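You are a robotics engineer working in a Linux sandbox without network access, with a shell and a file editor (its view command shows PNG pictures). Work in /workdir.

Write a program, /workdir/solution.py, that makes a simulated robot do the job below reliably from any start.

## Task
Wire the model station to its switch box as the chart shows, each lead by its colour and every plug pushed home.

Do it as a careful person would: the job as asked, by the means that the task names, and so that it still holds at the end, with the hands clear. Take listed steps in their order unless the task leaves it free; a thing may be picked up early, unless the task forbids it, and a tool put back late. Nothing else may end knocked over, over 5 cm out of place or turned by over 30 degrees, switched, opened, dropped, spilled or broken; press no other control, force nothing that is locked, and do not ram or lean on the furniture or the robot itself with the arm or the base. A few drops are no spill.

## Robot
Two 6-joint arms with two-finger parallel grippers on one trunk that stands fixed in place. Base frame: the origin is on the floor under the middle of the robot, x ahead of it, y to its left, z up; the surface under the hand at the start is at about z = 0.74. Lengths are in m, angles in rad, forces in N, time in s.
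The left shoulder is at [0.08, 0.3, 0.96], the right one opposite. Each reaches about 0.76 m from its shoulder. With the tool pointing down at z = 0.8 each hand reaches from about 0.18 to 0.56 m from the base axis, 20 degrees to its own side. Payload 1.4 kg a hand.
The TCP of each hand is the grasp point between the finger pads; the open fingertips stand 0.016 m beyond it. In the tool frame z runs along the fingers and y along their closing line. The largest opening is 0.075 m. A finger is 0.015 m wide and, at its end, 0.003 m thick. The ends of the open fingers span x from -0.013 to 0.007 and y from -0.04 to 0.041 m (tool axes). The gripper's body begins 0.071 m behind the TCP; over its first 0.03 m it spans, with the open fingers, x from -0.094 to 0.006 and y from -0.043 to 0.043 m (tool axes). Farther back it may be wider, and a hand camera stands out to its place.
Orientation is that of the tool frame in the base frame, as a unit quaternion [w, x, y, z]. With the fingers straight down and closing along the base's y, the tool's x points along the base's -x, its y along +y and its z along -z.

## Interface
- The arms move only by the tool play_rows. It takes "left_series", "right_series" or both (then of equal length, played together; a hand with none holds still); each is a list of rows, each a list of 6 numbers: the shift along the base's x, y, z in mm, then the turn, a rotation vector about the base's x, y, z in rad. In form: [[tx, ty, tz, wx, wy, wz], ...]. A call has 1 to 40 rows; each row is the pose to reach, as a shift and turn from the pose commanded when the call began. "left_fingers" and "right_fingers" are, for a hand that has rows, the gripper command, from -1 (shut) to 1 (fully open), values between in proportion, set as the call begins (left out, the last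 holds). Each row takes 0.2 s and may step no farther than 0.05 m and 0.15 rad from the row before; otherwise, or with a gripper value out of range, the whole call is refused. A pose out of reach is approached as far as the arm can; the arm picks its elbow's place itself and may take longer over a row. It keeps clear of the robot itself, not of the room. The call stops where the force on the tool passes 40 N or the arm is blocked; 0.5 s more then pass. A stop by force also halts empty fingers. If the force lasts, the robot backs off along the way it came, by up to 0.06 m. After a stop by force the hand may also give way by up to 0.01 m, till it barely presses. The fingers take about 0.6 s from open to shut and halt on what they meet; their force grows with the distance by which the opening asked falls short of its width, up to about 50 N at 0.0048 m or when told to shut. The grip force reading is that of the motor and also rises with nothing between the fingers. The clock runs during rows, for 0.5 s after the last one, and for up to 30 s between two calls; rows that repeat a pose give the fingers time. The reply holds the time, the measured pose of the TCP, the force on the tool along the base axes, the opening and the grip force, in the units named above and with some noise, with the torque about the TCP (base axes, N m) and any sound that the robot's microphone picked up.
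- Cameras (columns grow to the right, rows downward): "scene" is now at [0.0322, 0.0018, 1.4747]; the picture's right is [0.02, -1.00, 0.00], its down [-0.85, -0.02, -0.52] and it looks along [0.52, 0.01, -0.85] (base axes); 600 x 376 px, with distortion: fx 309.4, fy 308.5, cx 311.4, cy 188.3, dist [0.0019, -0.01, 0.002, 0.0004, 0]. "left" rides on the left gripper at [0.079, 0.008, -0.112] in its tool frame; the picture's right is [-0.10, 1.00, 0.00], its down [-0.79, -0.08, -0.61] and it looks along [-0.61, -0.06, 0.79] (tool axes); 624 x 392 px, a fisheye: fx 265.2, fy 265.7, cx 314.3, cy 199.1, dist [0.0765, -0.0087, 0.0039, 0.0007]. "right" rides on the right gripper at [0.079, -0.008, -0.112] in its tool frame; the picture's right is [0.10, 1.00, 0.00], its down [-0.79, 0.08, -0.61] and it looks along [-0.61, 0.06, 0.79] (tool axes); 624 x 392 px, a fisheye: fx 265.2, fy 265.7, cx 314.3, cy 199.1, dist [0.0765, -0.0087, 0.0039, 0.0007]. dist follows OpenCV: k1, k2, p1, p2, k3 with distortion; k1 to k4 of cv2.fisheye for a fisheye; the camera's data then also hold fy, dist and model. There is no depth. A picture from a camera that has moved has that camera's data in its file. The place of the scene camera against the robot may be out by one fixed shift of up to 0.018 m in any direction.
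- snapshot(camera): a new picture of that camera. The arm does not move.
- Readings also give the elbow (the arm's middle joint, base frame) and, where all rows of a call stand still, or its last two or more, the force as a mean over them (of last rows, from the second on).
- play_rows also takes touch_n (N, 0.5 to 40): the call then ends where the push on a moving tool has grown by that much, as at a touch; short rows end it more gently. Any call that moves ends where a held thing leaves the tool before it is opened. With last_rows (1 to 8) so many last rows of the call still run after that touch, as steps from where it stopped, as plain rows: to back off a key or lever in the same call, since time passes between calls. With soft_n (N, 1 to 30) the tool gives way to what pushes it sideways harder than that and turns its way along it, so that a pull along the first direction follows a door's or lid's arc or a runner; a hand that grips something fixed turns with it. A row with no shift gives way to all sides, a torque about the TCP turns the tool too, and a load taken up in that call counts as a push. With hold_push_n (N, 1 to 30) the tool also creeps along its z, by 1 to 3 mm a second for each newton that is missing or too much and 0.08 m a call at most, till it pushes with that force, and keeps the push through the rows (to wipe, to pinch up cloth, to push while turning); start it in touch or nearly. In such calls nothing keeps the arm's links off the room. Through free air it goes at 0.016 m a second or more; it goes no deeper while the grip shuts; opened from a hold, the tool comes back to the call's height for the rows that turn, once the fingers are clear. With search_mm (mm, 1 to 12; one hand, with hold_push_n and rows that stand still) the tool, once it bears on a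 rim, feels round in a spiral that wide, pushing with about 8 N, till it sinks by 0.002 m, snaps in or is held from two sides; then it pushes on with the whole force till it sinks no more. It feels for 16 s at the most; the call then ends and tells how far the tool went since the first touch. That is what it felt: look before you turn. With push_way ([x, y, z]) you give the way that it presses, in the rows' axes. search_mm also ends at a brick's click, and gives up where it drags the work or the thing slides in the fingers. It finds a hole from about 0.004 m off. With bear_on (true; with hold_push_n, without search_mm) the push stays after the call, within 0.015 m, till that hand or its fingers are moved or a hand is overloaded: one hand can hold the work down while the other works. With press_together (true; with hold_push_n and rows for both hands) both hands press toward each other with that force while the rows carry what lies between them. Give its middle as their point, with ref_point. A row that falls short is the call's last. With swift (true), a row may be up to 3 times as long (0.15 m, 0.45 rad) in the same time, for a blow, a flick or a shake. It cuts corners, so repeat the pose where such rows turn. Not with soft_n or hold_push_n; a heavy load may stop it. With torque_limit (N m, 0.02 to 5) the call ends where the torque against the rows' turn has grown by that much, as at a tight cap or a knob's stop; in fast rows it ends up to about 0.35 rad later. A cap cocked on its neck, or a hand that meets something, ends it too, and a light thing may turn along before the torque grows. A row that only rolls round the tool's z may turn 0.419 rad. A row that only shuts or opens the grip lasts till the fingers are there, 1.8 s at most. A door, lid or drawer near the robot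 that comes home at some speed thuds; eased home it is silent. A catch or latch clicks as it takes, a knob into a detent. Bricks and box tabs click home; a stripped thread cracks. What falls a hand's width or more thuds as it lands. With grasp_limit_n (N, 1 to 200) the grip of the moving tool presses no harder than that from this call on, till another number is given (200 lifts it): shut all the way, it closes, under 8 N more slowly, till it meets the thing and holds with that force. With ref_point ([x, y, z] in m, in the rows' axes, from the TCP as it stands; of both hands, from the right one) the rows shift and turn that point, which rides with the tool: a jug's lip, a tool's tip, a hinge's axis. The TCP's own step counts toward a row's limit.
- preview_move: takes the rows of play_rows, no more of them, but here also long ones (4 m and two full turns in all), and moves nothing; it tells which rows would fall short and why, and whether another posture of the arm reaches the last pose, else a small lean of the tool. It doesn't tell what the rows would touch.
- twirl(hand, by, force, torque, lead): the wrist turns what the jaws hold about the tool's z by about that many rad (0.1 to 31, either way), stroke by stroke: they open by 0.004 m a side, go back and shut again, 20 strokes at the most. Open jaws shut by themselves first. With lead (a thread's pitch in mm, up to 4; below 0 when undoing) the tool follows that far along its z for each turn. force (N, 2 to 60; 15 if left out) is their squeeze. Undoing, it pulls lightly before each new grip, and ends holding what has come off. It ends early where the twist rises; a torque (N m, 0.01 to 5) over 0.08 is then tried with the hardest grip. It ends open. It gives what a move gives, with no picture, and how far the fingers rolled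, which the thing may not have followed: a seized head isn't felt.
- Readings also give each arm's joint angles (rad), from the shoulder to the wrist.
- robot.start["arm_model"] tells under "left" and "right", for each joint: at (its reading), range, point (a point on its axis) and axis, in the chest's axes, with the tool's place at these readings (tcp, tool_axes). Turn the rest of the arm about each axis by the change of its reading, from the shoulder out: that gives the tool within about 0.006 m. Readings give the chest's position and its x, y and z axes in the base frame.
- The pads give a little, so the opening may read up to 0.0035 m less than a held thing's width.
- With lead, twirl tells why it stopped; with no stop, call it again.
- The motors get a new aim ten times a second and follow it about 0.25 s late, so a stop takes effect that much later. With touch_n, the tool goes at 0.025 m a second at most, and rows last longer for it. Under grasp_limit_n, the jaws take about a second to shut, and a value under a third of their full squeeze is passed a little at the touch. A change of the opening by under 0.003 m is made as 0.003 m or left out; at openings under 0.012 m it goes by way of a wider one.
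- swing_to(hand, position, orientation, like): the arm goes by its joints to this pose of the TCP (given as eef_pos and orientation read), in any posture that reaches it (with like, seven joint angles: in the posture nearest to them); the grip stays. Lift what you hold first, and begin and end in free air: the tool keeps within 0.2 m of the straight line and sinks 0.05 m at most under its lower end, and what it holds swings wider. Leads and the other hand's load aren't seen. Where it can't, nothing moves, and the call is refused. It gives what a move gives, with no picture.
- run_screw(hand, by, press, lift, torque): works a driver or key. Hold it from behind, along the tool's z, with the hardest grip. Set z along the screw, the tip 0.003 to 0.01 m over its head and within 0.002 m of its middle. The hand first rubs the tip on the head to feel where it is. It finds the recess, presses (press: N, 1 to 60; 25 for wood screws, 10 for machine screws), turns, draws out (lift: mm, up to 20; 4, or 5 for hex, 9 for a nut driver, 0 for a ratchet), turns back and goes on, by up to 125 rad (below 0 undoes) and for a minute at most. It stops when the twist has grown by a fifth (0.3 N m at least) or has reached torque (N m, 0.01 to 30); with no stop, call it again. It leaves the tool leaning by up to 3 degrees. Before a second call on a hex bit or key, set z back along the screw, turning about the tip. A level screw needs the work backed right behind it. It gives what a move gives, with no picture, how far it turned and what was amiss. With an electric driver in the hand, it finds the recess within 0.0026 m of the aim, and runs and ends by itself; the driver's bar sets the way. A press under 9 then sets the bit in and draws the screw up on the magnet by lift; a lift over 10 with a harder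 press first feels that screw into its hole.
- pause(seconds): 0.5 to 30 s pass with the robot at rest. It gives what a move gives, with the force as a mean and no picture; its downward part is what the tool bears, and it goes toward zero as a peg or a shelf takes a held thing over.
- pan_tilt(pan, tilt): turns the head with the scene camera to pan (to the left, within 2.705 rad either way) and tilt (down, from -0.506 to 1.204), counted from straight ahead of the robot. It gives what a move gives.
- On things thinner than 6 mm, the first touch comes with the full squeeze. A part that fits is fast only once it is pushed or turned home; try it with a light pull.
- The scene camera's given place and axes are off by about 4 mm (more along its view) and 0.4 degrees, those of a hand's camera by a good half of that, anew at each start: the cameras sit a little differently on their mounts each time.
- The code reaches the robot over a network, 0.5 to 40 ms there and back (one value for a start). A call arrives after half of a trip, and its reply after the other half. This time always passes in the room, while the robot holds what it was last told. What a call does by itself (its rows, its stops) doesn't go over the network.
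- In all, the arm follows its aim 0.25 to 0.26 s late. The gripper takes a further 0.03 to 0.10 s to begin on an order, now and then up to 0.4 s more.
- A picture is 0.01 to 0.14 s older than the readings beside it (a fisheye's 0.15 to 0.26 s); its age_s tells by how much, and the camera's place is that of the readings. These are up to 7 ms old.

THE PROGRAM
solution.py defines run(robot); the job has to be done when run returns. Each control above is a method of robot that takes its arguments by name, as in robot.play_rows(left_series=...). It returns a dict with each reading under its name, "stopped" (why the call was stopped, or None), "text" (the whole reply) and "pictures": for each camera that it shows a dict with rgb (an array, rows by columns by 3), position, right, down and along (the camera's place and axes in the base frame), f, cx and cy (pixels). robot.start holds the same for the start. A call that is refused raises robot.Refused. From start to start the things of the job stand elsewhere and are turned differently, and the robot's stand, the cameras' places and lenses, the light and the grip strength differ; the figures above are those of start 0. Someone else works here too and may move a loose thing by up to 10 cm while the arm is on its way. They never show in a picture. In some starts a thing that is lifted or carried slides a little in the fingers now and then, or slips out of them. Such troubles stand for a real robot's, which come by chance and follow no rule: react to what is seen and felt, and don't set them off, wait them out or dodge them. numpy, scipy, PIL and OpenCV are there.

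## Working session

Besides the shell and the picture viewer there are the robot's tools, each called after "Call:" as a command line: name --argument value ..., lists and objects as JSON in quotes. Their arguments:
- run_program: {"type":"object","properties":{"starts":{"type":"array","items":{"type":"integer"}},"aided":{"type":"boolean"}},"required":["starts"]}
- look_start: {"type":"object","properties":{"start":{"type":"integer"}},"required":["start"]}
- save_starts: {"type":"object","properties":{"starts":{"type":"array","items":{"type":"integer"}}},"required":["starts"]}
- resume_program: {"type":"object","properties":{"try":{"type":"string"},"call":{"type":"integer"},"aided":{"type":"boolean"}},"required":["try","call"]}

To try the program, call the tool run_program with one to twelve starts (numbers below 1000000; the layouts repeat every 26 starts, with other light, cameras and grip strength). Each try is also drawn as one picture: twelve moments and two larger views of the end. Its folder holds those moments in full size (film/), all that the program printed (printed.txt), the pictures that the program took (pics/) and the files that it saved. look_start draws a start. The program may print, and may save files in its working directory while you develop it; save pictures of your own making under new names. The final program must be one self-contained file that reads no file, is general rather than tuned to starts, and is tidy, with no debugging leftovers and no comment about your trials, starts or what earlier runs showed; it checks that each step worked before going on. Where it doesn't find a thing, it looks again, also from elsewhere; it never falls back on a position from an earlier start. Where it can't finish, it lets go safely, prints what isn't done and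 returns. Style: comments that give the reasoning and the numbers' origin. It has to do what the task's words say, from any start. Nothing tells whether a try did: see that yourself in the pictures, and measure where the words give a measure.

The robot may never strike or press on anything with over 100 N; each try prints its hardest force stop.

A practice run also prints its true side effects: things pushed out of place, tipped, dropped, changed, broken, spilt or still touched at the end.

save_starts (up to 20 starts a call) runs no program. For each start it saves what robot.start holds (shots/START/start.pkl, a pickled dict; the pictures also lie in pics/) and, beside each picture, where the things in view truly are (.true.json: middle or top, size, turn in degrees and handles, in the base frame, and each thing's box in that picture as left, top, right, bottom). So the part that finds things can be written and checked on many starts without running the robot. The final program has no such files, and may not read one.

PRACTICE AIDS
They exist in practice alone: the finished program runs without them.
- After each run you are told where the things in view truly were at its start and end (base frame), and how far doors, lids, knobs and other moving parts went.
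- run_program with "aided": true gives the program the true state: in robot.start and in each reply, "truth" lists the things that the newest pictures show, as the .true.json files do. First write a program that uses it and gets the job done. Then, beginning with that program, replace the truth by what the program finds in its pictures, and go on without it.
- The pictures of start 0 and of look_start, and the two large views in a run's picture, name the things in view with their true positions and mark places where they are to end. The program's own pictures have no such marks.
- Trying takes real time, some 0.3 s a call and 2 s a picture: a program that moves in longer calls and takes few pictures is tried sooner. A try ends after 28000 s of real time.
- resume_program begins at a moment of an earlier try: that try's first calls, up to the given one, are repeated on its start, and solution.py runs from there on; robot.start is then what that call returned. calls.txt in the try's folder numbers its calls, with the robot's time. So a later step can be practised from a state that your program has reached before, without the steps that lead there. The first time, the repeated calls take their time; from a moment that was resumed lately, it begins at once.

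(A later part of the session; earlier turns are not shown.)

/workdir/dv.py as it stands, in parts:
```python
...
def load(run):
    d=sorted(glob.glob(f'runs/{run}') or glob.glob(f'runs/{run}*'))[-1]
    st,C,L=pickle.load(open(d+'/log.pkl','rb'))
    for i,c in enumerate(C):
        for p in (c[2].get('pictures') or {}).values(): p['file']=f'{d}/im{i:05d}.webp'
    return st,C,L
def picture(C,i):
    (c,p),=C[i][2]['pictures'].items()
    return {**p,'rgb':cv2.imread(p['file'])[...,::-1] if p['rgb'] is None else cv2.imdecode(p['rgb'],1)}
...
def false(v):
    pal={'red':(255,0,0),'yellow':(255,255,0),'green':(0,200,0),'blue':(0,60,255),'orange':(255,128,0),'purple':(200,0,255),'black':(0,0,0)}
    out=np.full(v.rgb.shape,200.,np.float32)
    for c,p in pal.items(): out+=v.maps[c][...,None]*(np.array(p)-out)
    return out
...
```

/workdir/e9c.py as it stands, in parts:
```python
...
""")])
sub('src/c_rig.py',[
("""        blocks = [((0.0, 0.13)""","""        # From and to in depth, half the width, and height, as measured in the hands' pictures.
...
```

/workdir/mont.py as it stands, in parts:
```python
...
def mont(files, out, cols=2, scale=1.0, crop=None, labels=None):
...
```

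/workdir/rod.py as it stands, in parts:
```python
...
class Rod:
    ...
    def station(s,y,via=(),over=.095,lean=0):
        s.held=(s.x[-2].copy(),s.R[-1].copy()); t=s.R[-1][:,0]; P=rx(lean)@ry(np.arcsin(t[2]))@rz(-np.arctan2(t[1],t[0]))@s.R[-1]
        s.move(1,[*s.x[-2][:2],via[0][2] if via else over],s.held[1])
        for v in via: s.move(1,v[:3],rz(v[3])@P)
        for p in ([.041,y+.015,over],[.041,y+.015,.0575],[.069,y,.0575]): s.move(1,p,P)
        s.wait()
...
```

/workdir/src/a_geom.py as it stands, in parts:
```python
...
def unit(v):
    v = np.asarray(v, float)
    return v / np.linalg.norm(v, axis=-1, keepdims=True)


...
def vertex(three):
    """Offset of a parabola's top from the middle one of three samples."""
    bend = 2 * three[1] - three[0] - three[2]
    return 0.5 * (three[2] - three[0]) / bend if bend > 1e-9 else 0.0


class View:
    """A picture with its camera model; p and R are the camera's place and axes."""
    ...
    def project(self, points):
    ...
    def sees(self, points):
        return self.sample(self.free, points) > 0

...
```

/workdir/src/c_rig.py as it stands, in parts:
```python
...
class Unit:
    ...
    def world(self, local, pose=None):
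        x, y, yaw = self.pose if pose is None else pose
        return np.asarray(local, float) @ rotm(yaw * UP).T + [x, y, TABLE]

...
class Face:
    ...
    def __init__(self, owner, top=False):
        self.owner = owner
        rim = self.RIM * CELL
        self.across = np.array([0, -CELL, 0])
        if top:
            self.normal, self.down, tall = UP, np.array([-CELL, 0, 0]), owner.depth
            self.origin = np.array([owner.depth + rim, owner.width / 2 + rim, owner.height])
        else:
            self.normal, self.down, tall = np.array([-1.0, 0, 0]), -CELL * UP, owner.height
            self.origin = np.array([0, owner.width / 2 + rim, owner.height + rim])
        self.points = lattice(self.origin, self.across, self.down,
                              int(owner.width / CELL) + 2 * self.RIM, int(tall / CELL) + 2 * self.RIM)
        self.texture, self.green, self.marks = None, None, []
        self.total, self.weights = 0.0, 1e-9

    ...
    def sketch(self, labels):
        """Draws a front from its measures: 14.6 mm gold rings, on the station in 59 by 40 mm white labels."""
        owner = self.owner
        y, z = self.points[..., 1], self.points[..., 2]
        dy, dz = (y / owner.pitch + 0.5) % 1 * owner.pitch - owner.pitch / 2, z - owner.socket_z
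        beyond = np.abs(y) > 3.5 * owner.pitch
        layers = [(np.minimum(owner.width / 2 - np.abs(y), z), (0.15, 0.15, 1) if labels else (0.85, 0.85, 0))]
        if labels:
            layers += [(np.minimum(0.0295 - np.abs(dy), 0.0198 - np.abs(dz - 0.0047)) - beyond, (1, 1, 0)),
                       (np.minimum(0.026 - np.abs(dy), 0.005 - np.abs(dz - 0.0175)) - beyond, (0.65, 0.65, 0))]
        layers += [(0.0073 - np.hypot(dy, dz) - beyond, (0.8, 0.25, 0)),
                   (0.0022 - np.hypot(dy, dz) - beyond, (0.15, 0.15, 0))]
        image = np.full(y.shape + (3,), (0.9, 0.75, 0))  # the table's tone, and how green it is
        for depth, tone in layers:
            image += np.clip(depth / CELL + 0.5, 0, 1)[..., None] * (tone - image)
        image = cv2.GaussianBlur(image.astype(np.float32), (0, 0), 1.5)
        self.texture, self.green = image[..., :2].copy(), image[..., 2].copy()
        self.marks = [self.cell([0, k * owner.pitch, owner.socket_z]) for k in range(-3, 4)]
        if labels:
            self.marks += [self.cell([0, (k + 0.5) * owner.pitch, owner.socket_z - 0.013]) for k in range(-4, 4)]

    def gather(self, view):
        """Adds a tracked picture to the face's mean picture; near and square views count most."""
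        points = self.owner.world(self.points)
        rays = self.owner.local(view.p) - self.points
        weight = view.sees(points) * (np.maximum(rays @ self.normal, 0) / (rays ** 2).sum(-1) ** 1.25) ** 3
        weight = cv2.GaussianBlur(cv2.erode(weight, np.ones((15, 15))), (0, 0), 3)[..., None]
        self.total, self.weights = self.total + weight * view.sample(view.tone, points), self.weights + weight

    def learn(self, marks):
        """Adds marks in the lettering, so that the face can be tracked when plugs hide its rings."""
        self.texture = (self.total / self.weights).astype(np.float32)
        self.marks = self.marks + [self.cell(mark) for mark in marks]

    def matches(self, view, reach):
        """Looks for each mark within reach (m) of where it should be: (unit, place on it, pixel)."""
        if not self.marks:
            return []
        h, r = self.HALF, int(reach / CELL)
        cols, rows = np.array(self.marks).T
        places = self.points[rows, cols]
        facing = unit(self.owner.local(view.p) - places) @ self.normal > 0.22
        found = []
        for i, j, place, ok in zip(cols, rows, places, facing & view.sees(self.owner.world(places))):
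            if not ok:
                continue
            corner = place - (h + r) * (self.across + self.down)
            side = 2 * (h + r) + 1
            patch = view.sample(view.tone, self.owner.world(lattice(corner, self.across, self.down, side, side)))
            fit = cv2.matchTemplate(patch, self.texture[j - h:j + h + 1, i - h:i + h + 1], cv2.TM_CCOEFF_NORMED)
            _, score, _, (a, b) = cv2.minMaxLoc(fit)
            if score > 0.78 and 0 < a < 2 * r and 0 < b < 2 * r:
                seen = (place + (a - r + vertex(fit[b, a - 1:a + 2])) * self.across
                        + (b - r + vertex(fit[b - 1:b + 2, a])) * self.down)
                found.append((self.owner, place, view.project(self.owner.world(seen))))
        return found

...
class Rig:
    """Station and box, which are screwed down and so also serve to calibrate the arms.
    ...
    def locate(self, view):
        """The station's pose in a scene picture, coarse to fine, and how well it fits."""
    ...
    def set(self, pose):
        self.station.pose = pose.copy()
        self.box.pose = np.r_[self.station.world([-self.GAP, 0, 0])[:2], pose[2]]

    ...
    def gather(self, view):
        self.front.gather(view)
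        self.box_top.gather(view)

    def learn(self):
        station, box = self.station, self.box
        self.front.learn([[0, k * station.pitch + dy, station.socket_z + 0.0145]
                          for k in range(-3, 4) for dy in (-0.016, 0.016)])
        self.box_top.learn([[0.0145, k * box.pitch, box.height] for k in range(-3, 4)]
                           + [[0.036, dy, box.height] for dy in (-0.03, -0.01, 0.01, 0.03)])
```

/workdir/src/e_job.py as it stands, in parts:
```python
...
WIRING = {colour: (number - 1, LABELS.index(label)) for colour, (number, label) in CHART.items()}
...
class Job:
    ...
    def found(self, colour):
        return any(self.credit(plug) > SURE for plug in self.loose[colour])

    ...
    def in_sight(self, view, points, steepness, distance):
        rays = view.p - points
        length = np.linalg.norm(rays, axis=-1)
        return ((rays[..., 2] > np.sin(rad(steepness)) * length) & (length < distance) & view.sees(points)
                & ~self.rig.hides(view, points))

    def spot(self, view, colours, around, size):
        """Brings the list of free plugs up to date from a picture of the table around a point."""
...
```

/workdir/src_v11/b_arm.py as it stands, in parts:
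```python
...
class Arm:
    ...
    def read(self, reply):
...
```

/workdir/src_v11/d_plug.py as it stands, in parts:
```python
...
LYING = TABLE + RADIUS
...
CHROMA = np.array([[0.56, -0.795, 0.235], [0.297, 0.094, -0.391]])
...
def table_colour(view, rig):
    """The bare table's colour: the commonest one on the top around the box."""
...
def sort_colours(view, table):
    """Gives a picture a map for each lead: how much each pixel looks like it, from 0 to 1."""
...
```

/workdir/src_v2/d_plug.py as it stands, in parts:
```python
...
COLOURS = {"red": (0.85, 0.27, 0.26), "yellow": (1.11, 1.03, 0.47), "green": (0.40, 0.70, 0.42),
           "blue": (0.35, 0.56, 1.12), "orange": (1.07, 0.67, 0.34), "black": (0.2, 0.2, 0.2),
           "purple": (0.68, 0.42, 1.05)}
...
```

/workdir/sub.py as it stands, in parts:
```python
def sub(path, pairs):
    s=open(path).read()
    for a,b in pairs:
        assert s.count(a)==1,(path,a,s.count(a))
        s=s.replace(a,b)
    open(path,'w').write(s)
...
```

View /workdir/v/a.png

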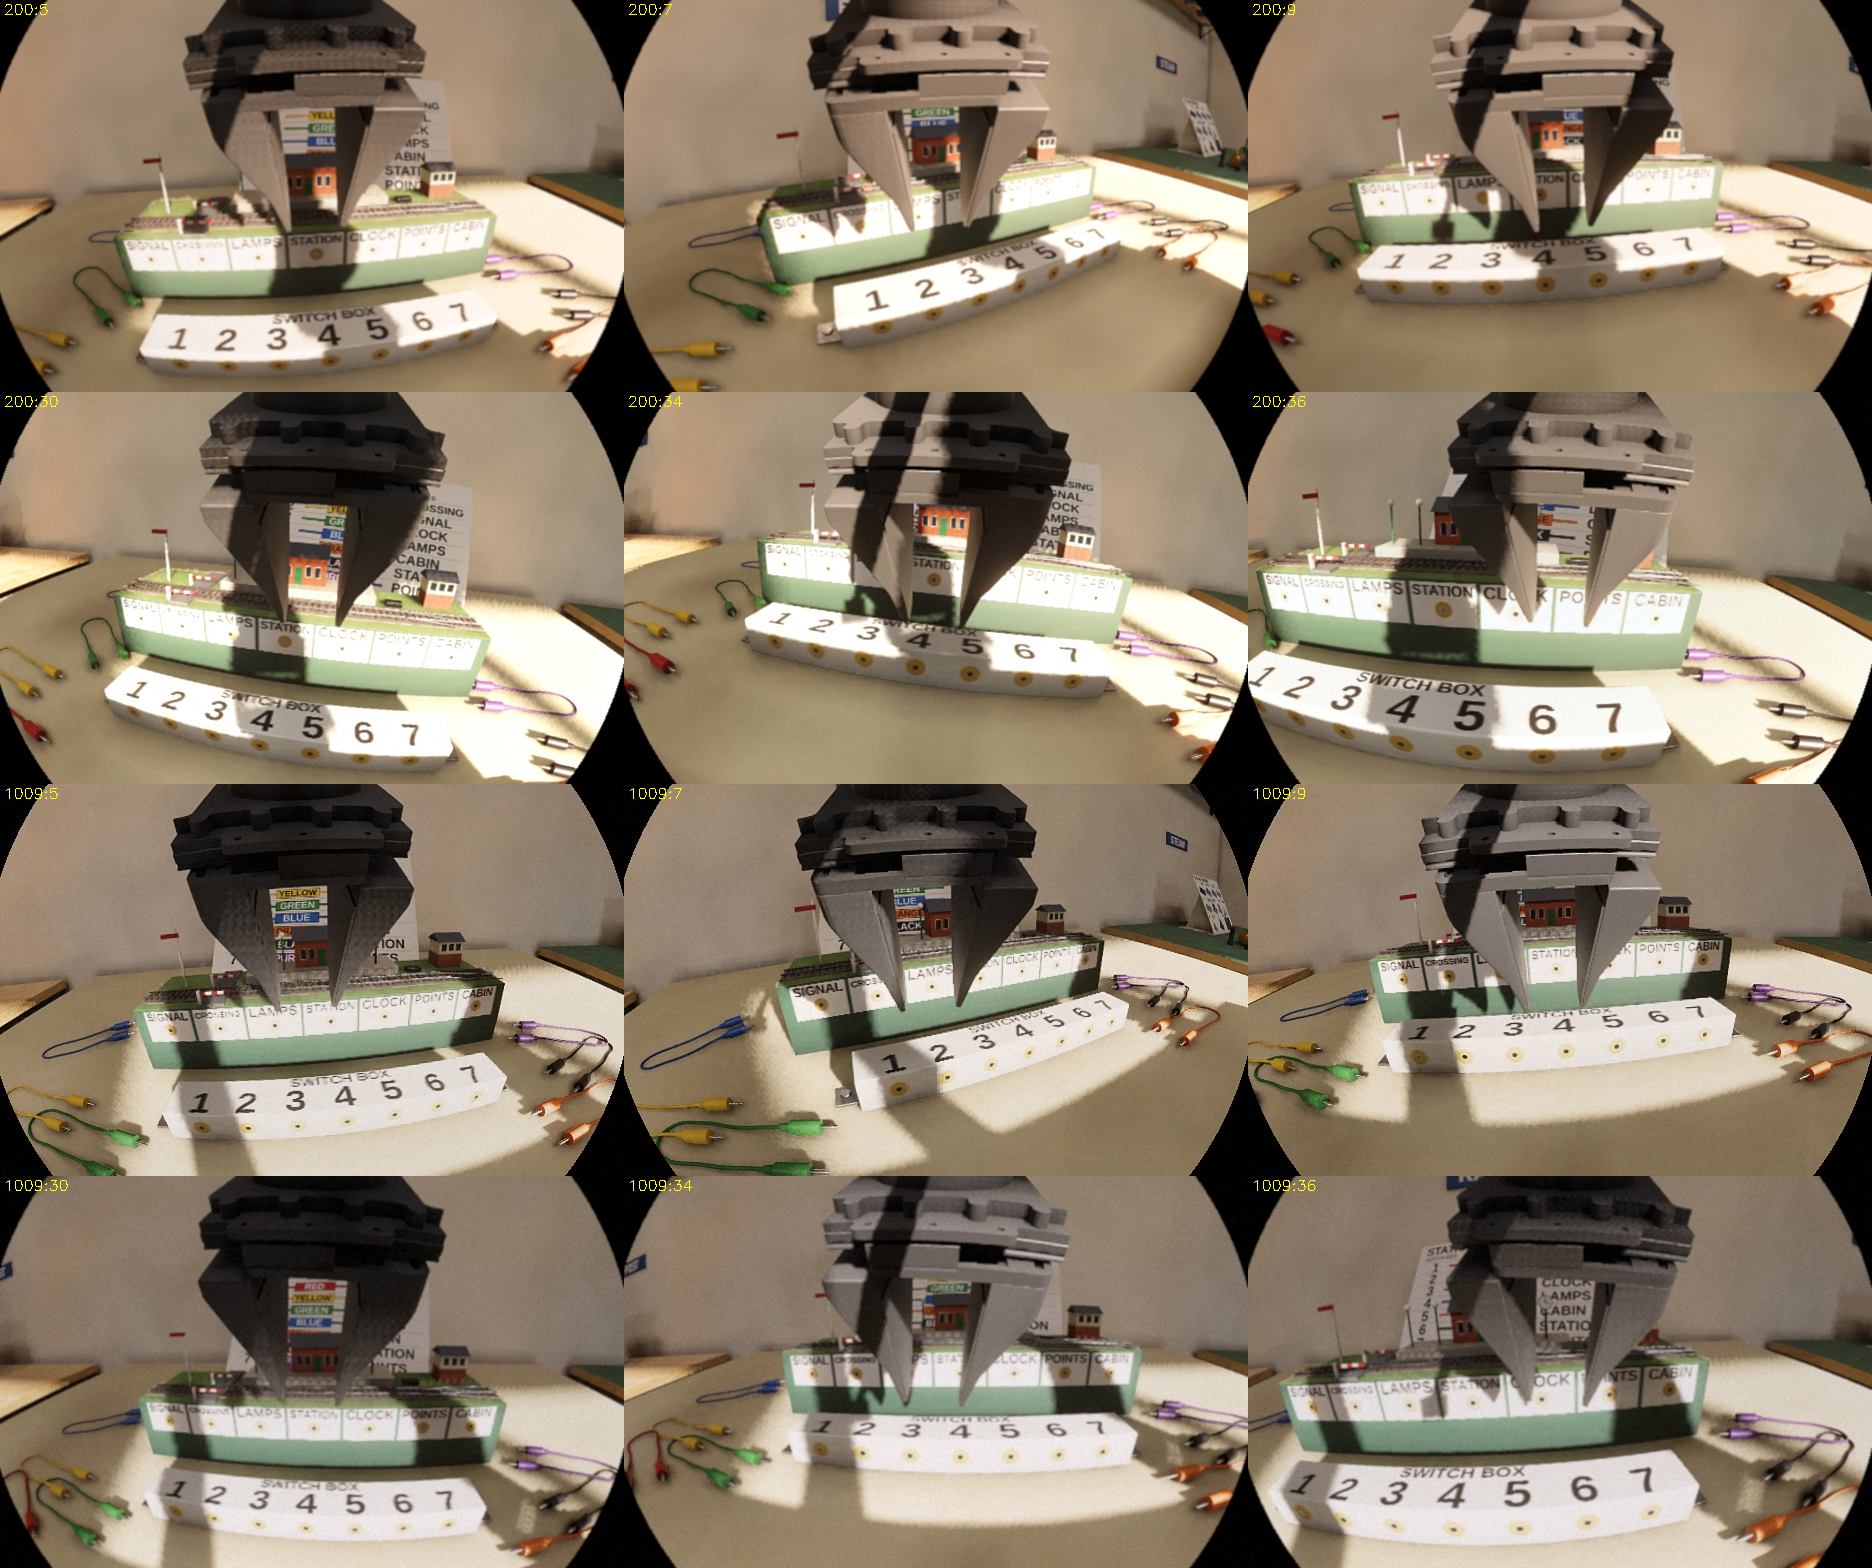

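```bash
cd /workdir && python - <<'E'
from sub import sub
sub('src/c_rig.py',[
("""        self.texture, self.green, self.marks = None, None, []
""","""        self.texture, self.sketches, self.green, self.marks = None, {}, None, []
"""),
("""        image = cv2.GaussianBlur(image.astype(np.float32), (0, 0), 1.5)
        self.texture, self.green = image[..., :2].copy(), image[..., 2].copy()
""","""        # Direct sun is four times as bright: it bleaches the rings away and leaves only the holes.
        plain, bleached, self.green = (cv2.GaussianBlur(picture.astype(np.float32), (0, 0), 1.5) for picture in
                                       (image[..., :2], np.minimum(4 * image[..., :2], 1), image[..., 2]))
"""),
("""for k in range(-4, 4)]

""","""for k in range(-4, 4)]
        self.texture, self.sketches = plain, dict.fromkeys(self.marks, (plain, bleached))

"""),
("""            fit = cv2.matchTemplate(patch, self.texture[j - h:j + h + 1, i - h:i + h + 1], cv2.TM_CCOEFF_NORMED)
            _, score, _, (a, b) = cv2.minMaxLoc(fit)
            if score > 0.78 and 0 < a < 2 * r and 0 < b < 2 * r:
                seen = (place + (a - r + vertex(fit[b, a - 1:a + 2])) * self.across
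                        + (b - r + vertex(fit[b - 1:b + 2, a])) * self.down)
                found.append((self.owner, place, view.project(self.owner.world(seen))))
""","""            for texture in (self.texture, *self.sketches.get((i, j), ())):
                fit = cv2.matchTemplate(patch, texture[j - h:j + h + 1, i - h:i + h + 1], cv2.TM_CCOEFF_NORMED)
                _, score, _, (a, b) = cv2.minMaxLoc(fit)
                if score > 0.78 and 0 < a < 2 * r and 0 < b < 2 * r:
                    seen = (place + (a - r + vertex(fit[b, a - 1:a + 2])) * self.across
                            + (b - r + vertex(fit[b - 1:b + 2, a])) * self.down)
                    found.append((self.owner, place, view.project(self.owner.world(seen))))
                    break
""")])
E
cat fr.py; cat > t133.py <<'E'
# offline replay of calibration for dev runs
from dv import *
def views(run,verbose=True):
    st,C,L=load(run)
    class R_:
        start=st
        def snapshot(s,camera): return {'pictures':{camera:picture(C,s.i)}}
    r=R_(); j=Job(r); j.rig=rig=Rig(j.arms); good={a:0 for a in j.arms}; out=[]; learnt=False
    for i,c in enumerate(C):
        if c[0]!='snapshot':
            for a in j.arms: a.read(c[2])
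            continue
        r.i=i
        if c[1]['camera']=='scene':
            rig.set(rig.locate(View(picture(C,i)))[0]); continue
        arm=j.arms[c[1]['camera']=='right']; arm.still=True
        if arm.gap>.06 and not learnt: rig.learn(); learnt=True; verbose and print('LEARN',end=' ')
        arm.rest=(np.zeros(3),np.eye(3))
        v=arm.snapshot(); v.call=i; v.truth=c[2].get('truth'); v.arm=arm; v.gap=arm.gap
        v.tracked=(rig.track if good[arm] else rig.lock)(arm,v)
        if v.tracked:
            good[arm]+=1
            if not learnt: rig.gather(v)
        f=getattr(v,'fit',None)
        verbose and print(arm.side[0]+'-+'[v.tracked],f and f'{f[0]}/{f[1]} {f[2]:.2f}',end=' | ')
        out.append(v)
    verbose and print()
    return j,out
if __name__=='__main__':
    for s in sys.argv[1:]:
        j,V=views(s); print(j.rig.station.pose,j.rig.box.pose)
        for v in V: v.arm=v.arm.side
        pickle.dump((j.rig.state,[v.__dict__ for v in V]),open(f'/tmp/V_{s}.pkl','wb'))
E
python t133.py 036_start200 036_start1009 036_start1044 036_start1033
```

```text
# offline replay of the tracking for a final-build run (needs shots/START/start.pkl)
from dv import *
from fv import snaps
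def replay_final(run,until=1e9,show=None):
    st=pickle.load(open(f'shots/{run.split("start")[1]}/start.pkl','rb'))
    class R_: start=st
    arms=[Arm(R_,'left'),Arm(R_,'right')]; rig=Rig(arms)
    mount={}
    for a in arms:
        v=View(st['pictures'][a.side]); p,R=a.chain.pose(a.q); mount[a.side]=(R.T@(v.p-p),R.T@v.R)
    t,f=snaps(run)
    L=[l.split() for l in open(f'runs/{run}/calls.txt')]; idx=[i for i,l in enumerate(L) if l[3]=='snapshot']
    good={'left':0,'right':0}; learned=False; out=[]
    for k,x in enumerate(f):
        if t[k]>until: break
        d=json.load(open(x[:-3]+'json')); d['rgb']=cv2.imread(x)[...,::-1]; v=View(d)
        side=x.split('_')[-1][:-4]
        if side=='scene': rig.set(rig.locate(v)[0]); continue
        a=arms[side=='right']; mp,mR=mount[side]; R=v.R@mR.T; q=a.chain.solve(v.p-R@mp,R)
        if q is None: continue
        a.q=q; d6=lambda j: 0<j<len(idx) and idx[j]-idx[j-1]==6
        touch=d6(k) and d6(k+1); a.gap=0.011 if d6(k) or d6(k+1) else 0.028 if v.p[2]<0.93 or not learned else 0.075
        a.place(v)
        for fg in a.fingers(): v.cover(fg,2)
        v.free[int(.74*392):,125:499]=0
        before=a.pose()[0]; rest=a.rest; v.p0,v.R0=v.p,v.R
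        ok=(rig.track(a,v,learn=not touch) if good[side] else rig.lock(a,v))
        v.ok,v.t,v.arm,v.state=ok,t[k],a,rig.state; out.append(v)
        if show and show[0]<=t[k]<=show[1]: print(int(t[k]),side,'T'*touch,ok,getattr(v,'fit',None),np.round((a.pose()[0]-before)*1000,1),np.round(a.pose()[0],4),np.round(rig.box.pose,4))
        if touch: a.rest=rest
        if ok and not learned:
            good[side]+=1; rig.gather(v)
            if good['right']==6: rig.learn(); learned=True
    return rig,out
if __name__=='__main__':
    replay_final(sys.argv[1],float(sys.argv[3]),(float(sys.argv[2]),float(sys.argv[3])))
l+ 17/17 0.24 | l+ 14/14 0.34 | l+ 12/12 0.36 | l+ 15/15 0.35 | l+ 9/9 0.34 | l- None | l+ 17/17 0.27 | l+ 14/14 0.31 | l+ 12/12 0.33 | l+ 14/15 0.37 | l+ 7/7 0.30 | l- None | r- 16/16 0.36 | r- 13/13 0.30 | r- 12/12 0.41 | r- 7/8 0.59 | r- None | r- None | LEARN r- None | r- None | r+ 17/17 0.20 | r- None | r- None | r- None | r- None | l+ 7/7 0.23 | l+ 17/17 0.22 | l- None | l- None | 
[ 0.4795 -0.1511 -0.007 ] [ 0.3744 -0.1505 -0.0027]
l+ 20/20 0.21 | l+ 17/17 0.19 | l+ 16/16 0.22 | l+ 18/18 0.23 | l- None | l- None | l+ 20/20 0.18 | l+ 17/17 0.19 | l+ 16/16 0.28 | l+ 18/18 0.18 | l- None | l- None | r+ 18/19 0.37 | r+ 17/18 0.31 | r+ 15/16 0.25 | r+ 15/16 0.36 | r+ 10/11 0.30 | r+ 7/7 0.15 | LEARN r+ 8/8 0.25 | r+ 8/8 0.31 | r+ 23/24 0.52 | r+ 11/13 0.39 | r+ 40/40 0.36 | l+ 20/20 0.12 | l+ 37/38 0.33 | l+ 8/8 0.09 | l+ 22/23 0.20 | l+ 12/12 0.32 | l- None | 
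[0.5734 0.1118 0.0202] [0.4683 0.1099 0.019 ]
l+ 20/20 0.30 | l+ 18/18 0.35 | l+ 16/16 0.28 | l+ 18/18 0.38 | l+ 7/7 0.31 | l+ 7/7 0.27 | r+ 19/20 0.35 | r+ 16/16 0.31 | r+ 16/16 0.32 | r+ 17/17 0.37 | r- None | r- None | r+ 19/20 0.39 | r+ 17/17 0.35 | LEARN r- None | r- None | r+ 27/27 0.13 | r+ 18/18 0.16 | r+ 38/38 0.17 | r+ 17/18 0.16 | l+ 39/40 0.18 | l+ 19/19 0.20 | l+ 23/23 0.13 | l- None | l- None | 
[0.5327 0.0014 0.0044] [0.4272 0.0011 0.0032]
l+ 22/22 0.23 | l+ 19/20 0.31 | l+ 20/20 0.19 | l+ 8/8 0.36 | l+ 7/7 0.33 | l+ 22/22 0.36 | r+ 22/22 0.23 | r+ 19/19 0.36 | r+ 19/19 0.26 | r- None | r+ 9/9 0.33 | r+ 22/22 0.27 | r+ 21/21 0.27 | LEARN r- None | r+ 22/22 0.22 | r- None | r+ 40/42 0.29 | r+ 23/23 0.13 | r+ 30/30 0.17 | l- None | l+ 24/24 0.16 | l+ 12/12 0.41 | l- None | 
[ 0.423  -0.0664 -0.0462] [ 0.3178 -0.0614 -0.0461]
```

```bash
cd /workdir && cat > t134.py <<'E'
from dv import *
def loadV(run):
    state,D=pickle.load(open(f'/tmp/V_{run}.pkl','rb')); V=[]
    class A: errors=None
    rig=Rig([A(),A()]); rig.state=state
    for d in D:
        v=View.__new__(View); v.__dict__=d; V.append(v)
    return rig,V
if __name__=='__main__':
  ims=[];labs=[]
  for run,ks in (('036_start200',(0,2,4)),('036_start1009',(2,8)),('036_start1044',(2,8)),('036_start1033',(2,))):
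    rig,V=loadV(run); S=[v for v in V if v.gap>.06]
    print(run,[(t['name'],t['centre'],t.get('yaw')) for t in V[0].truth if 'station' in t['name'] or 'box' in t['name']][:2])
    print([(v.arm[0],table_colour(v,rig)) for v in S])
    for k in ks:
        v=S[k]; sort_colours(v,table_colour(v,rig))
        ims+=[v.rgb[::-1,::-1,::-1].astype(np.uint8)[90:,60:564],(false(v)*(.5+.5*v.free[...,None]))[::-1,::-1,::-1].astype(np.uint8)[90:,60:564]]; labs+=[f'{run[9:]}:{k}','']
  mont(ims,'v/a.png',4,labels=labs)
E
python t134.py
```

```text
036_start200 []
[('r', array([159.0254, 144.0635, 113.8252], dtype=float32)), ('r', array([148.5059, 133.0234, 103.1211], dtype=float32)), ('r', array([157.4453, 141.6816, 110.6899], dtype=float32)), ('r', array([194.2305, 191.791 , 139.6357], dtype=float32)), ('r', array([167.7314, 153.5186, 120.7578], dtype=float32)), ('r', array([161.9644, 147.2148, 116.3364], dtype=float32)), ('r', array([133.8125, 115.6875,  86.9375], dtype=float32)), ('l', array([204.5454, 186.7451, 137.0479], dtype=float32)), ('l', array([180.6406, 157.7617, 126.0449], dtype=float32)), ('l', array([167.3833, 144.6079, 111.0625], dtype=float32)), ('l', array([159.3486, 138.123 , 105.    ], dtype=float32))]
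036_start1009 []
[('r', array([146.6099, 127.7437, 100.5151], dtype=float32)), ('r', array([139.9209, 121.7583,  94.9038], dtype=float32)), ('r', array([199.6348, 187.459 , 169.5205], dtype=float32)), ('r', array([168.3569, 161.9941, 134.6406], dtype=float32)), ('r', array([158.8125, 141.6279, 122.9375], dtype=float32)), ('l', array([152.6992, 132.1973, 100.8203], dtype=float32)), ('l', array([215.375 , 199.4062, 175.3438], dtype=float32)), ('l', array([189.2773, 180.3438, 157.    ], dtype=float32)), ('l', array([172.1099, 163.7588, 131.7012], dtype=float32)), ('l', array([149.7305, 129.9062, 102.3906], dtype=float32)), ('l', array([150.9453, 130.6875,  99.4531], dtype=float32))]
036_start1044 []
[('r', array([150.2734, 122.3281,  87.6567], dtype=float32)), ('r', array([159.3711, 130.2031,  94.0352], dtype=float32)), ('r', array([150.6182, 123.8359,  91.3281], dtype=float32)), ('r', array([157.3467, 135.8271, 112.4492], dtype=float32)), ('r', array([150.5718, 126.0654, 101.3438], dtype=float32)), ('r', array([149.9375, 122.7031,  88.1738], dtype=float32)), ('l', array([167.0703, 141.793 , 109.082 ], dtype=float32)), ('l', array([168.6396, 146.6211, 116.29  ], dtype=float32)), ('l', array([182.75  , 155.0312, 117.7275], dtype=float32)), ('l', array([172.    , 144.5566, 104.6973], dtype=float32)), ('l', array([181.3555, 152.0312, 113.0312], dtype=float32))]
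036_start1033 []
[('r', array([217.3672, 198.9688, 159.2822], dtype=float32)), ('r', array([220.2148, 203.0078, 164.6836], dtype=float32)), ('r', array([228.3867, 213.1719, 178.0156], dtype=float32)), ('r', array([195.9141, 177.1035, 143.4736], dtype=float32)), ('r', array([198.625 , 178.8008, 143.3125], dtype=float32)), ('r', array([211.1074, 193.6187, 154.5386], dtype=float32)), ('l', array([207.5938, 191.4668, 151.9922], dtype=float32)), ('l', array([201.    , 187.1992, 151.0493], dtype=float32)), ('l', array([202.9253, 187.1997, 149.5117], dtype=float32)), ('l', array([196.3955, 180.7256, 144.0303], dtype=float32))]
```

View /workdir/v/a.png

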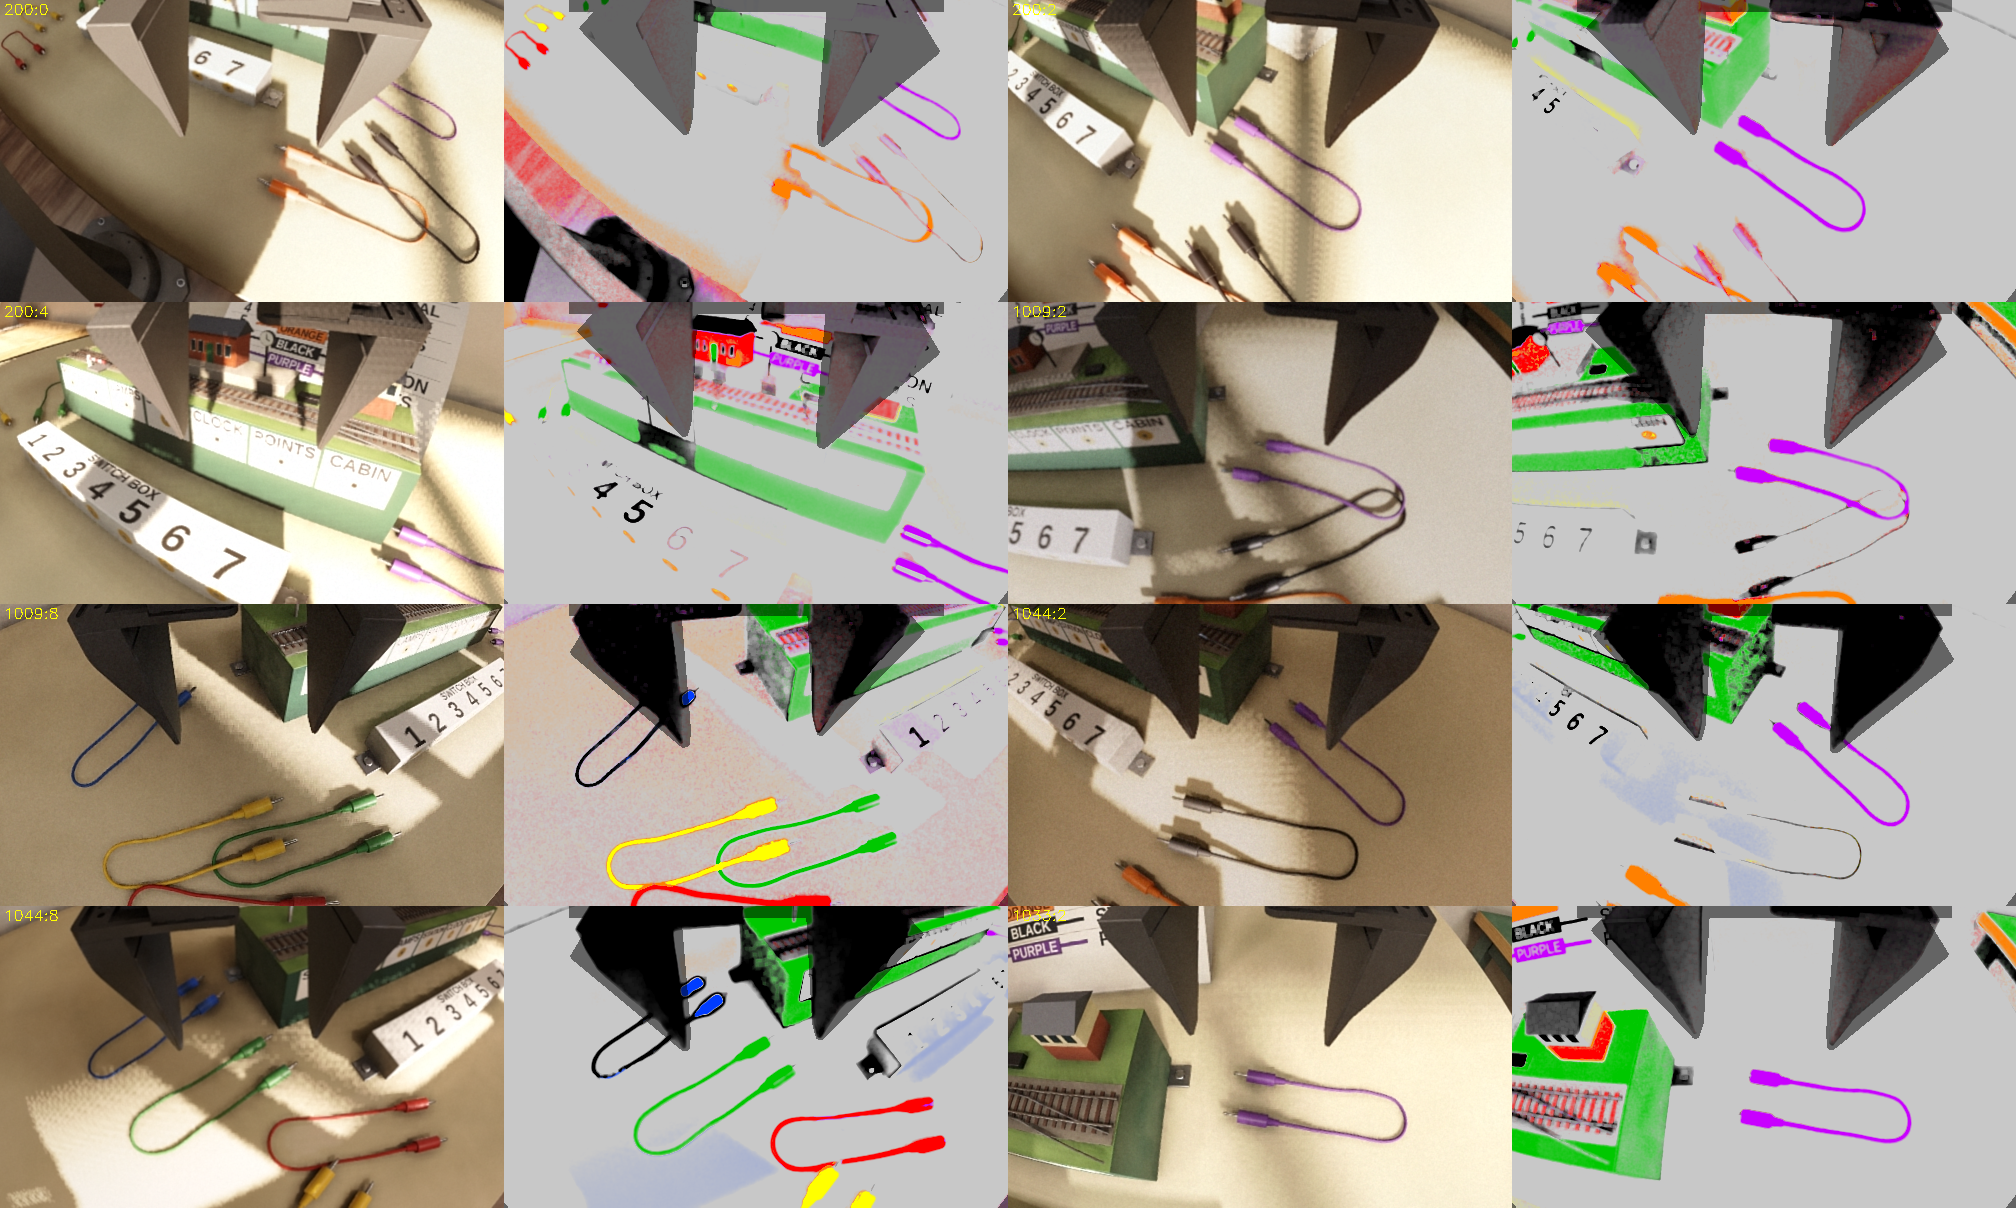

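```bash
cd /workdir && cat blk.py t124.py | head -70; cat > t135.py <<'E'
from t134 import *
ims=[]
for run,k,c in (('036_start200',0,(435,240)),('036_start200',2,(270,345)),('036_start200',1,None),('036_start1009',0,None),('036_start1009',2,(305,345)),('036_start1044',0,None),('036_start1044',2,(245,310))):
    rig,V=loadV(run); v=[v for v in V if v.gap>.06][k]; tb=table_colour(v,rig); sort_colours(v,tb)
    if c is None:
        P={'036_start200':[.37,-.45,.746],'036_start1009':[.468,-.172,.746],'036_start1044':[.415,-.25,.746]}[run]; u=v.project(P); c=(623-u[0],391-u[1])
    cut=lambda a:cv2.resize(cv2.getRectSubPix(np.ascontiguousarray(a[::-1,::-1],np.float32),(90,90),tuple(map(float,c))),None,fx=3,fy=3,interpolation=cv2.INTER_NEAREST)
    logs=np.log(v.shares); pw=logs@CHROMA.T
    g=lambda a:np.clip(cut(a),0,255).astype(np.uint8)[...,None].repeat(3,2)
    ims.append(np.vstack([cut(v.rgb[...,::-1]).astype(np.uint8),g(128+pw[...,0]*1000),g(128+pw[...,1]*1000),g(128+logs.max(-1)*128)]))
mont(ims,'v/a.png',7)
E
python t135.py
```

```text
from dv import *
cv2.setNumThreads(1)
D=pickle.load(open('blk.pkl','rb'))
st0=pickle.load(open('shots/0/start.pkl','rb'))
class R_: start=st0
def NOTE(*a): pass
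J=Job(R_); J.rig=Rig(J.arms)
def getview(it):
    l=it['l']; v=View({**it['pic'],'rgb':cv2.imread(it['pic']['file'])[...,::-1]}); v.p,v.R=l[4],l[5]; v.table=l[8]
    p,R=l[6]
    for sg in (1,-1): v.cover(((np.vstack([FINGER*[1,0,1],FINGER])+[0,l[7]/2,0])*[1,sg,1])@R.T+p,2)
    v.free[int(0.74*len(v.free)):,125:499]=0
    J.rig.state=l[10]
    return v
def visible(v,it):
    return [p for p in (Plug(*t) for t in it['true']) if J.in_sight(v,p.at(np.array([.004,-.012,-BODY-.006])),25 if it['kind'] in ('first','survey') else 10,.38).all()]
old_sort=sort_colours
G=lambda a,s: cv2.GaussianBlur(a,(0,0),s)
exec(open('blk_new.py').read())
from blk import *
from multiprocessing import Pool
names=sys.argv[1:]
def work(it):
    v=getview(it); P=visible(v,it); out=[]
    for n in names:
        globals()[n](v,v.table)
        if it['kind'] in ('hover','low'):
            for p in P:
                q=fit_plug([v],'black',p,(0.006,0.005,1e-4,0.1,1e-3),(0.03,0.03,1e-4,0.5,1e-3))
                out.append((n,it['kind'],q.score,it['run'],it['call'],q.nose,q.axis))
            continue
        d=it['l'][6][1]@np.array([-np.sin(rad(15)),0,np.cos(rad(15))]); c=v.p+d*(LYING-v.p[2])/d[2]
        J.loose['black']=[]; J.spot(v,['black'],c,0.5); T=[Plug(*t) for t in it['true']]
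        for q in J.loose['black']:
            if it['kind']!='survey' and all(np.linalg.norm(q.middle-p.middle)>.016 for p in T): out.append((n,'fp_'+it['kind'],q.score,it['run'],it['call'],q.nose,q.axis))
        for p in P:
            if np.abs(p.middle-c)[:2].max()<.22:
                q=[q for q in J.loose['black'] if np.linalg.norm(q.middle-p.middle)<.016]
                out.append((n,it['kind'],q[0].score if q else 0,it['run'],it['call'],p.nose,p.axis))
                if q and q[0].axis@p.axis<.8: out.append((n,'flip',q[0].score,it['run'],it['call'],p.nose,p.axis))
    return out
if __name__=='__main__':
    its=[i for k,i in enumerate(D) if i['kind']!='none' and (i['kind']!='first' or i['l'][2]=='right' or k%2) or i['kind']=='none' and k%2]
    R=sum(Pool(2).map(work,its,8),[])
    for n in names:
        pickle.dump([r for r in R if r[0]==n],open(f'v/res_{n}.pkl','wb')); print(n)
        for k in ('first','survey','hover','low'):
            s=np.array([r[2] for r in R if r[:2]==(n,k)]); print('  ',k,len(s),np.percentile(s,[0,2,5,10,25,50]).round(2),(s>SURE).mean().round(2))
        for k in ('flip','fp_first','fp_none'):
            s=np.array([r[2] for r in R if r[:2]==(n,k)]); print('  ',k,len(s),np.sort(s)[::-1][:8].round(2))
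```

View /workdir/v/a.png

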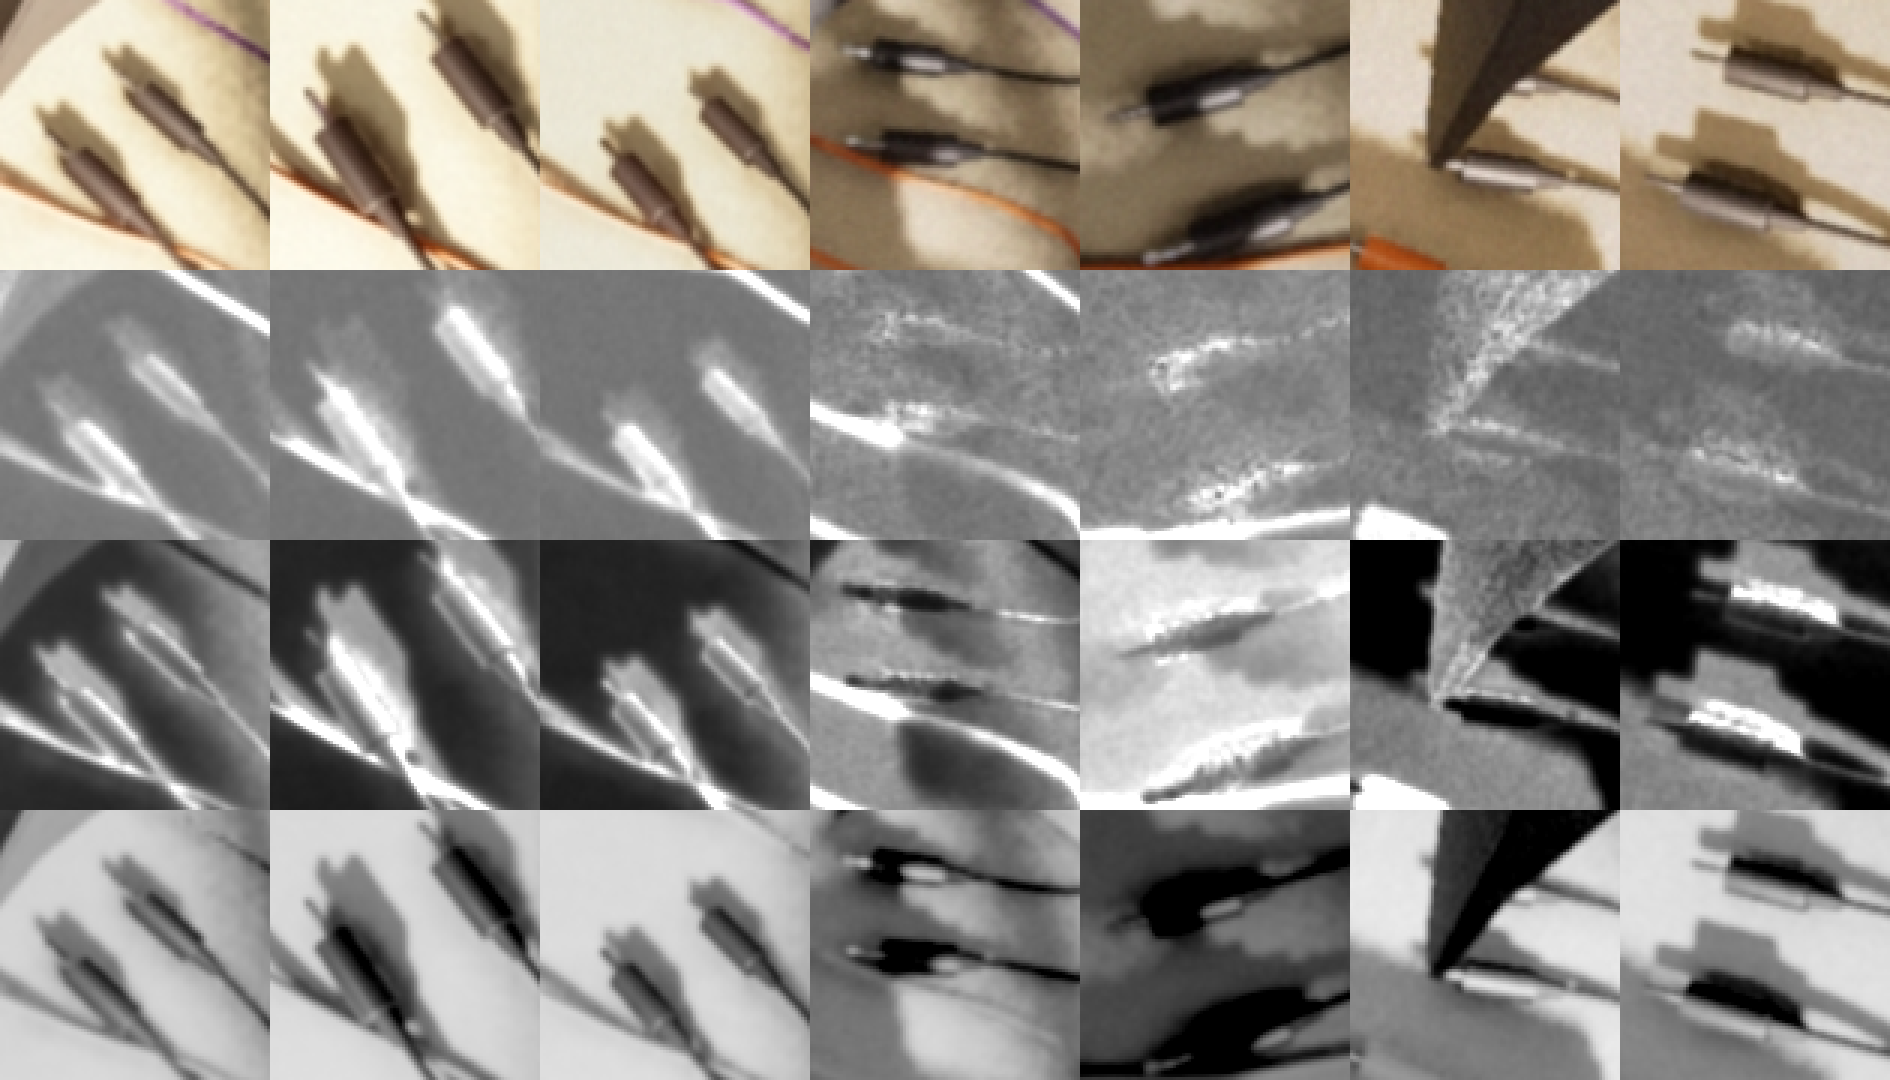

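```bash
cd /workdir && cat > t136.py <<'E'
from t134 import *
st0=pickle.load(open('shots/0/start.pkl','rb'))
class R_: start=st0
J=Job(R_)
cols=sys.argv[1:] or COLOURS
for run in ('036_start200','036_start1009','036_start1044'):
    rig,V=loadV(run); J.rig=rig; T={}
    for v in V:
        for t in v.truth:
            if ' plug' in t['name']: T[t['name'].split()[0],round(t['centre'][0],2)]=np.array(t['centre'])
    res={k:[] for k in T if k[0] in cols}; fp=[]
    for v in [v for v in V if v.gap>.06]:
        sort_colours(v,table_colour(v,rig)); d=v.R@unit([0,-.35,1]); c=v.p+d*(LYING-v.p[2])/d[2]
        J.loose={c:[] for c in WIRING}; J.spot(v,cols,c,.5)
        for k in res:
            if J.in_sight(v,T[k][None],30,.36).all():
                q=[q for q in J.loose[k[0]] if np.linalg.norm(q.middle-T[k])<.028]
                res[k].append(round(max([x.score for x in q]+[0]),2))
        fp+=[(c,round(q.score,2)) for c in cols for q in J.loose[c] if all(np.linalg.norm(q.middle-T[k])>.028 for k in res if k[0]==c)]
    print(run); [print('  ',k,r) for k,r in sorted(res.items())]; print('  fp',fp)
E
python t136.py
```

```text
036_start200
   ('blue', 0.63) [np.float64(0.95)]
   ('blue', 0.67) [np.float64(0.96)]
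   ('green', 0.43) [np.float64(0.94), np.float64(0.96), np.float64(0.97)]
   ('green', 0.46) [np.float64(0.84), np.float64(0.96), np.float64(0.86), np.float64(0.81)]
   ('orange', 0.29) [np.float64(0.5), np.float64(0.56), np.float64(0.71), np.float64(0.58)]
   ('orange', 0.34) [0, np.float64(0.6), 0]
   ('red', 0.27) [np.float64(0.87), np.float64(0.6), np.float64(0.94), np.float64(0.86)]
   ('red', 0.31) [np.float64(0.9), np.float64(0.83), np.float64(0.93), np.float64(0.97), np.float64(0.89)]
   ('yellow', 0.35) [np.float64(0.9), np.float64(0.94), np.float64(0.96), np.float64(0.99)]
   ('yellow', 0.39) [np.float64(0.9), np.float64(0.94), np.float64(0.98), np.float64(0.99)]
  fp [('purple', np.float64(0.97)), ('purple', np.float64(0.97)), ('purple', np.float64(0.98)), ('purple', np.float64(0.96)), ('purple', np.float64(0.82)), ('purple', np.float64(0.68)), ('purple', np.float64(0.46)), ('purple', np.float64(0.42)), ('red', np.float64(0.43)), ('green', np.float64(0.54))]
036_start1009
   ('blue', 0.65) [np.float64(0.91), np.float64(1.0), np.float64(0.41)]
   ('blue', 0.69) [np.float64(1.0)]
   ('green', 0.42) [np.float64(0.98), np.float64(0.85), np.float64(0.95)]
   ('green', 0.46) [np.float64(0.99), 0, np.float64(0.65), np.float64(0.93)]
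   ('orange', 0.4) [0, 0, 0]
   ('orange', 0.44) [np.float64(0.72), np.float64(0.5)]
   ('red', 0.37) [np.float64(0.9), np.float64(0.93)]
   ('red', 0.4) [np.float64(0.58), np.float64(0.9), np.float64(0.94)]
   ('yellow', 0.46) [np.float64(0.96), np.float64(0.92), np.float64(0.99)]
   ('yellow', 0.5) [0, np.float64(0.97), np.float64(0.94), np.float64(0.87)]
  fp [('black', np.float64(0.43)), ('black', np.float64(0.53)), ('purple', np.float64(0.8)), ('purple', np.float64(0.6)), ('black', np.float64(0.52)), ('purple', np.float64(0.97)), ('purple', np.float64(0.84)), ('black', np.float64(0.5)), ('purple', np.float64(0.94)), ('purple', np.float64(0.93)), ('purple', np.float64(0.88)), ('purple', np.float64(0.85)), ('purple', np.float64(0.97)), ('purple', np.float64(0.97))]
036_start1044
   ('blue', 0.59) [np.float64(0.96), np.float64(1.0), np.float64(0.96)]
   ('blue', 0.63) [np.float64(0.93), np.float64(0.99), np.float64(0.74)]
   ('green', 0.48) [np.float64(0.96), np.float64(0.74), np.float64(0.87), np.float64(0.93)]
   ('green', 0.52) [np.float64(0.98), np.float64(0.98), np.float64(0.97), np.float64(0.99)]
   ('orange', 0.31) [np.float64(0.89), np.float64(0.95)]
   ('orange', 0.35) [np.float64(0.92), np.float64(0.91), np.float64(0.82), np.float64(0.85)]
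   ('red', 0.34) [np.float64(0.94), np.float64(0.96), np.float64(0.98), np.float64(0.93)]
   ('red', 0.38) [np.float64(0.94), np.float64(0.62), np.float64(0.93)]
   ('yellow', 0.34) [np.float64(0.99), np.float64(0.91)]
   ('yellow', 0.37) [np.float64(0.87), np.float64(0.98), np.float64(0.9)]
  fp [('purple', np.float64(0.99)), ('purple', np.float64(0.98)), ('purple', np.float64(0.51)), ('purple', np.float64(0.97)), ('purple', np.float64(0.96)), ('purple', np.float64(1.0)), ('purple', np.float64(0.99)), ('purple', np.float64(1.0)), ('purple', np.float64(0.99))]
```

```bash
cd /workdir && cat > t137.py <<'E'
from t134 import *
ims=[]; col=sys.argv[1]
PP={'orange':{'036_start200':[.315,-.375,.746],'036_start1009':[.42,-.104,.746]},'black':{'036_start200':[.37,-.45,.746],'036_start1009':[.468,-.172,.746],'036_start1044':[.415,-.25,.746]}}[col]
for run,P in PP.items():
  rig,V=loadV(run); n=0
  for v in [v for v in V if v.gap>.06]:
    P=np.array(P)
    if np.linalg.norm(v.p-P)>.36 or not v.sees(P[None])[0] or n>=8/len(PP): continue
    n+=1; sort_colours(v,table_colour(v,rig)); u=v.project(P); c=(623-u[0],391-u[1])
    cut=lambda a:cv2.resize(cv2.getRectSubPix(np.ascontiguousarray(a[::-1,::-1],np.float32),(80,90),tuple(map(float,c))),None,fx=2.6,fy=2.6,interpolation=cv2.INTER_NEAREST)
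    g=lambda a:np.clip(cut(a),0,255).astype(np.uint8)[...,None].repeat(3,2)
    ims.append(np.vstack([cut(v.rgb[...,::-1]).astype(np.uint8),cut(false(v)[...,::-1]).astype(np.uint8),g(255*v.maps[col])]))
mont(ims,'v/a.png',len(ims))
E
python t137.py orange
```

```text
(no output)
```

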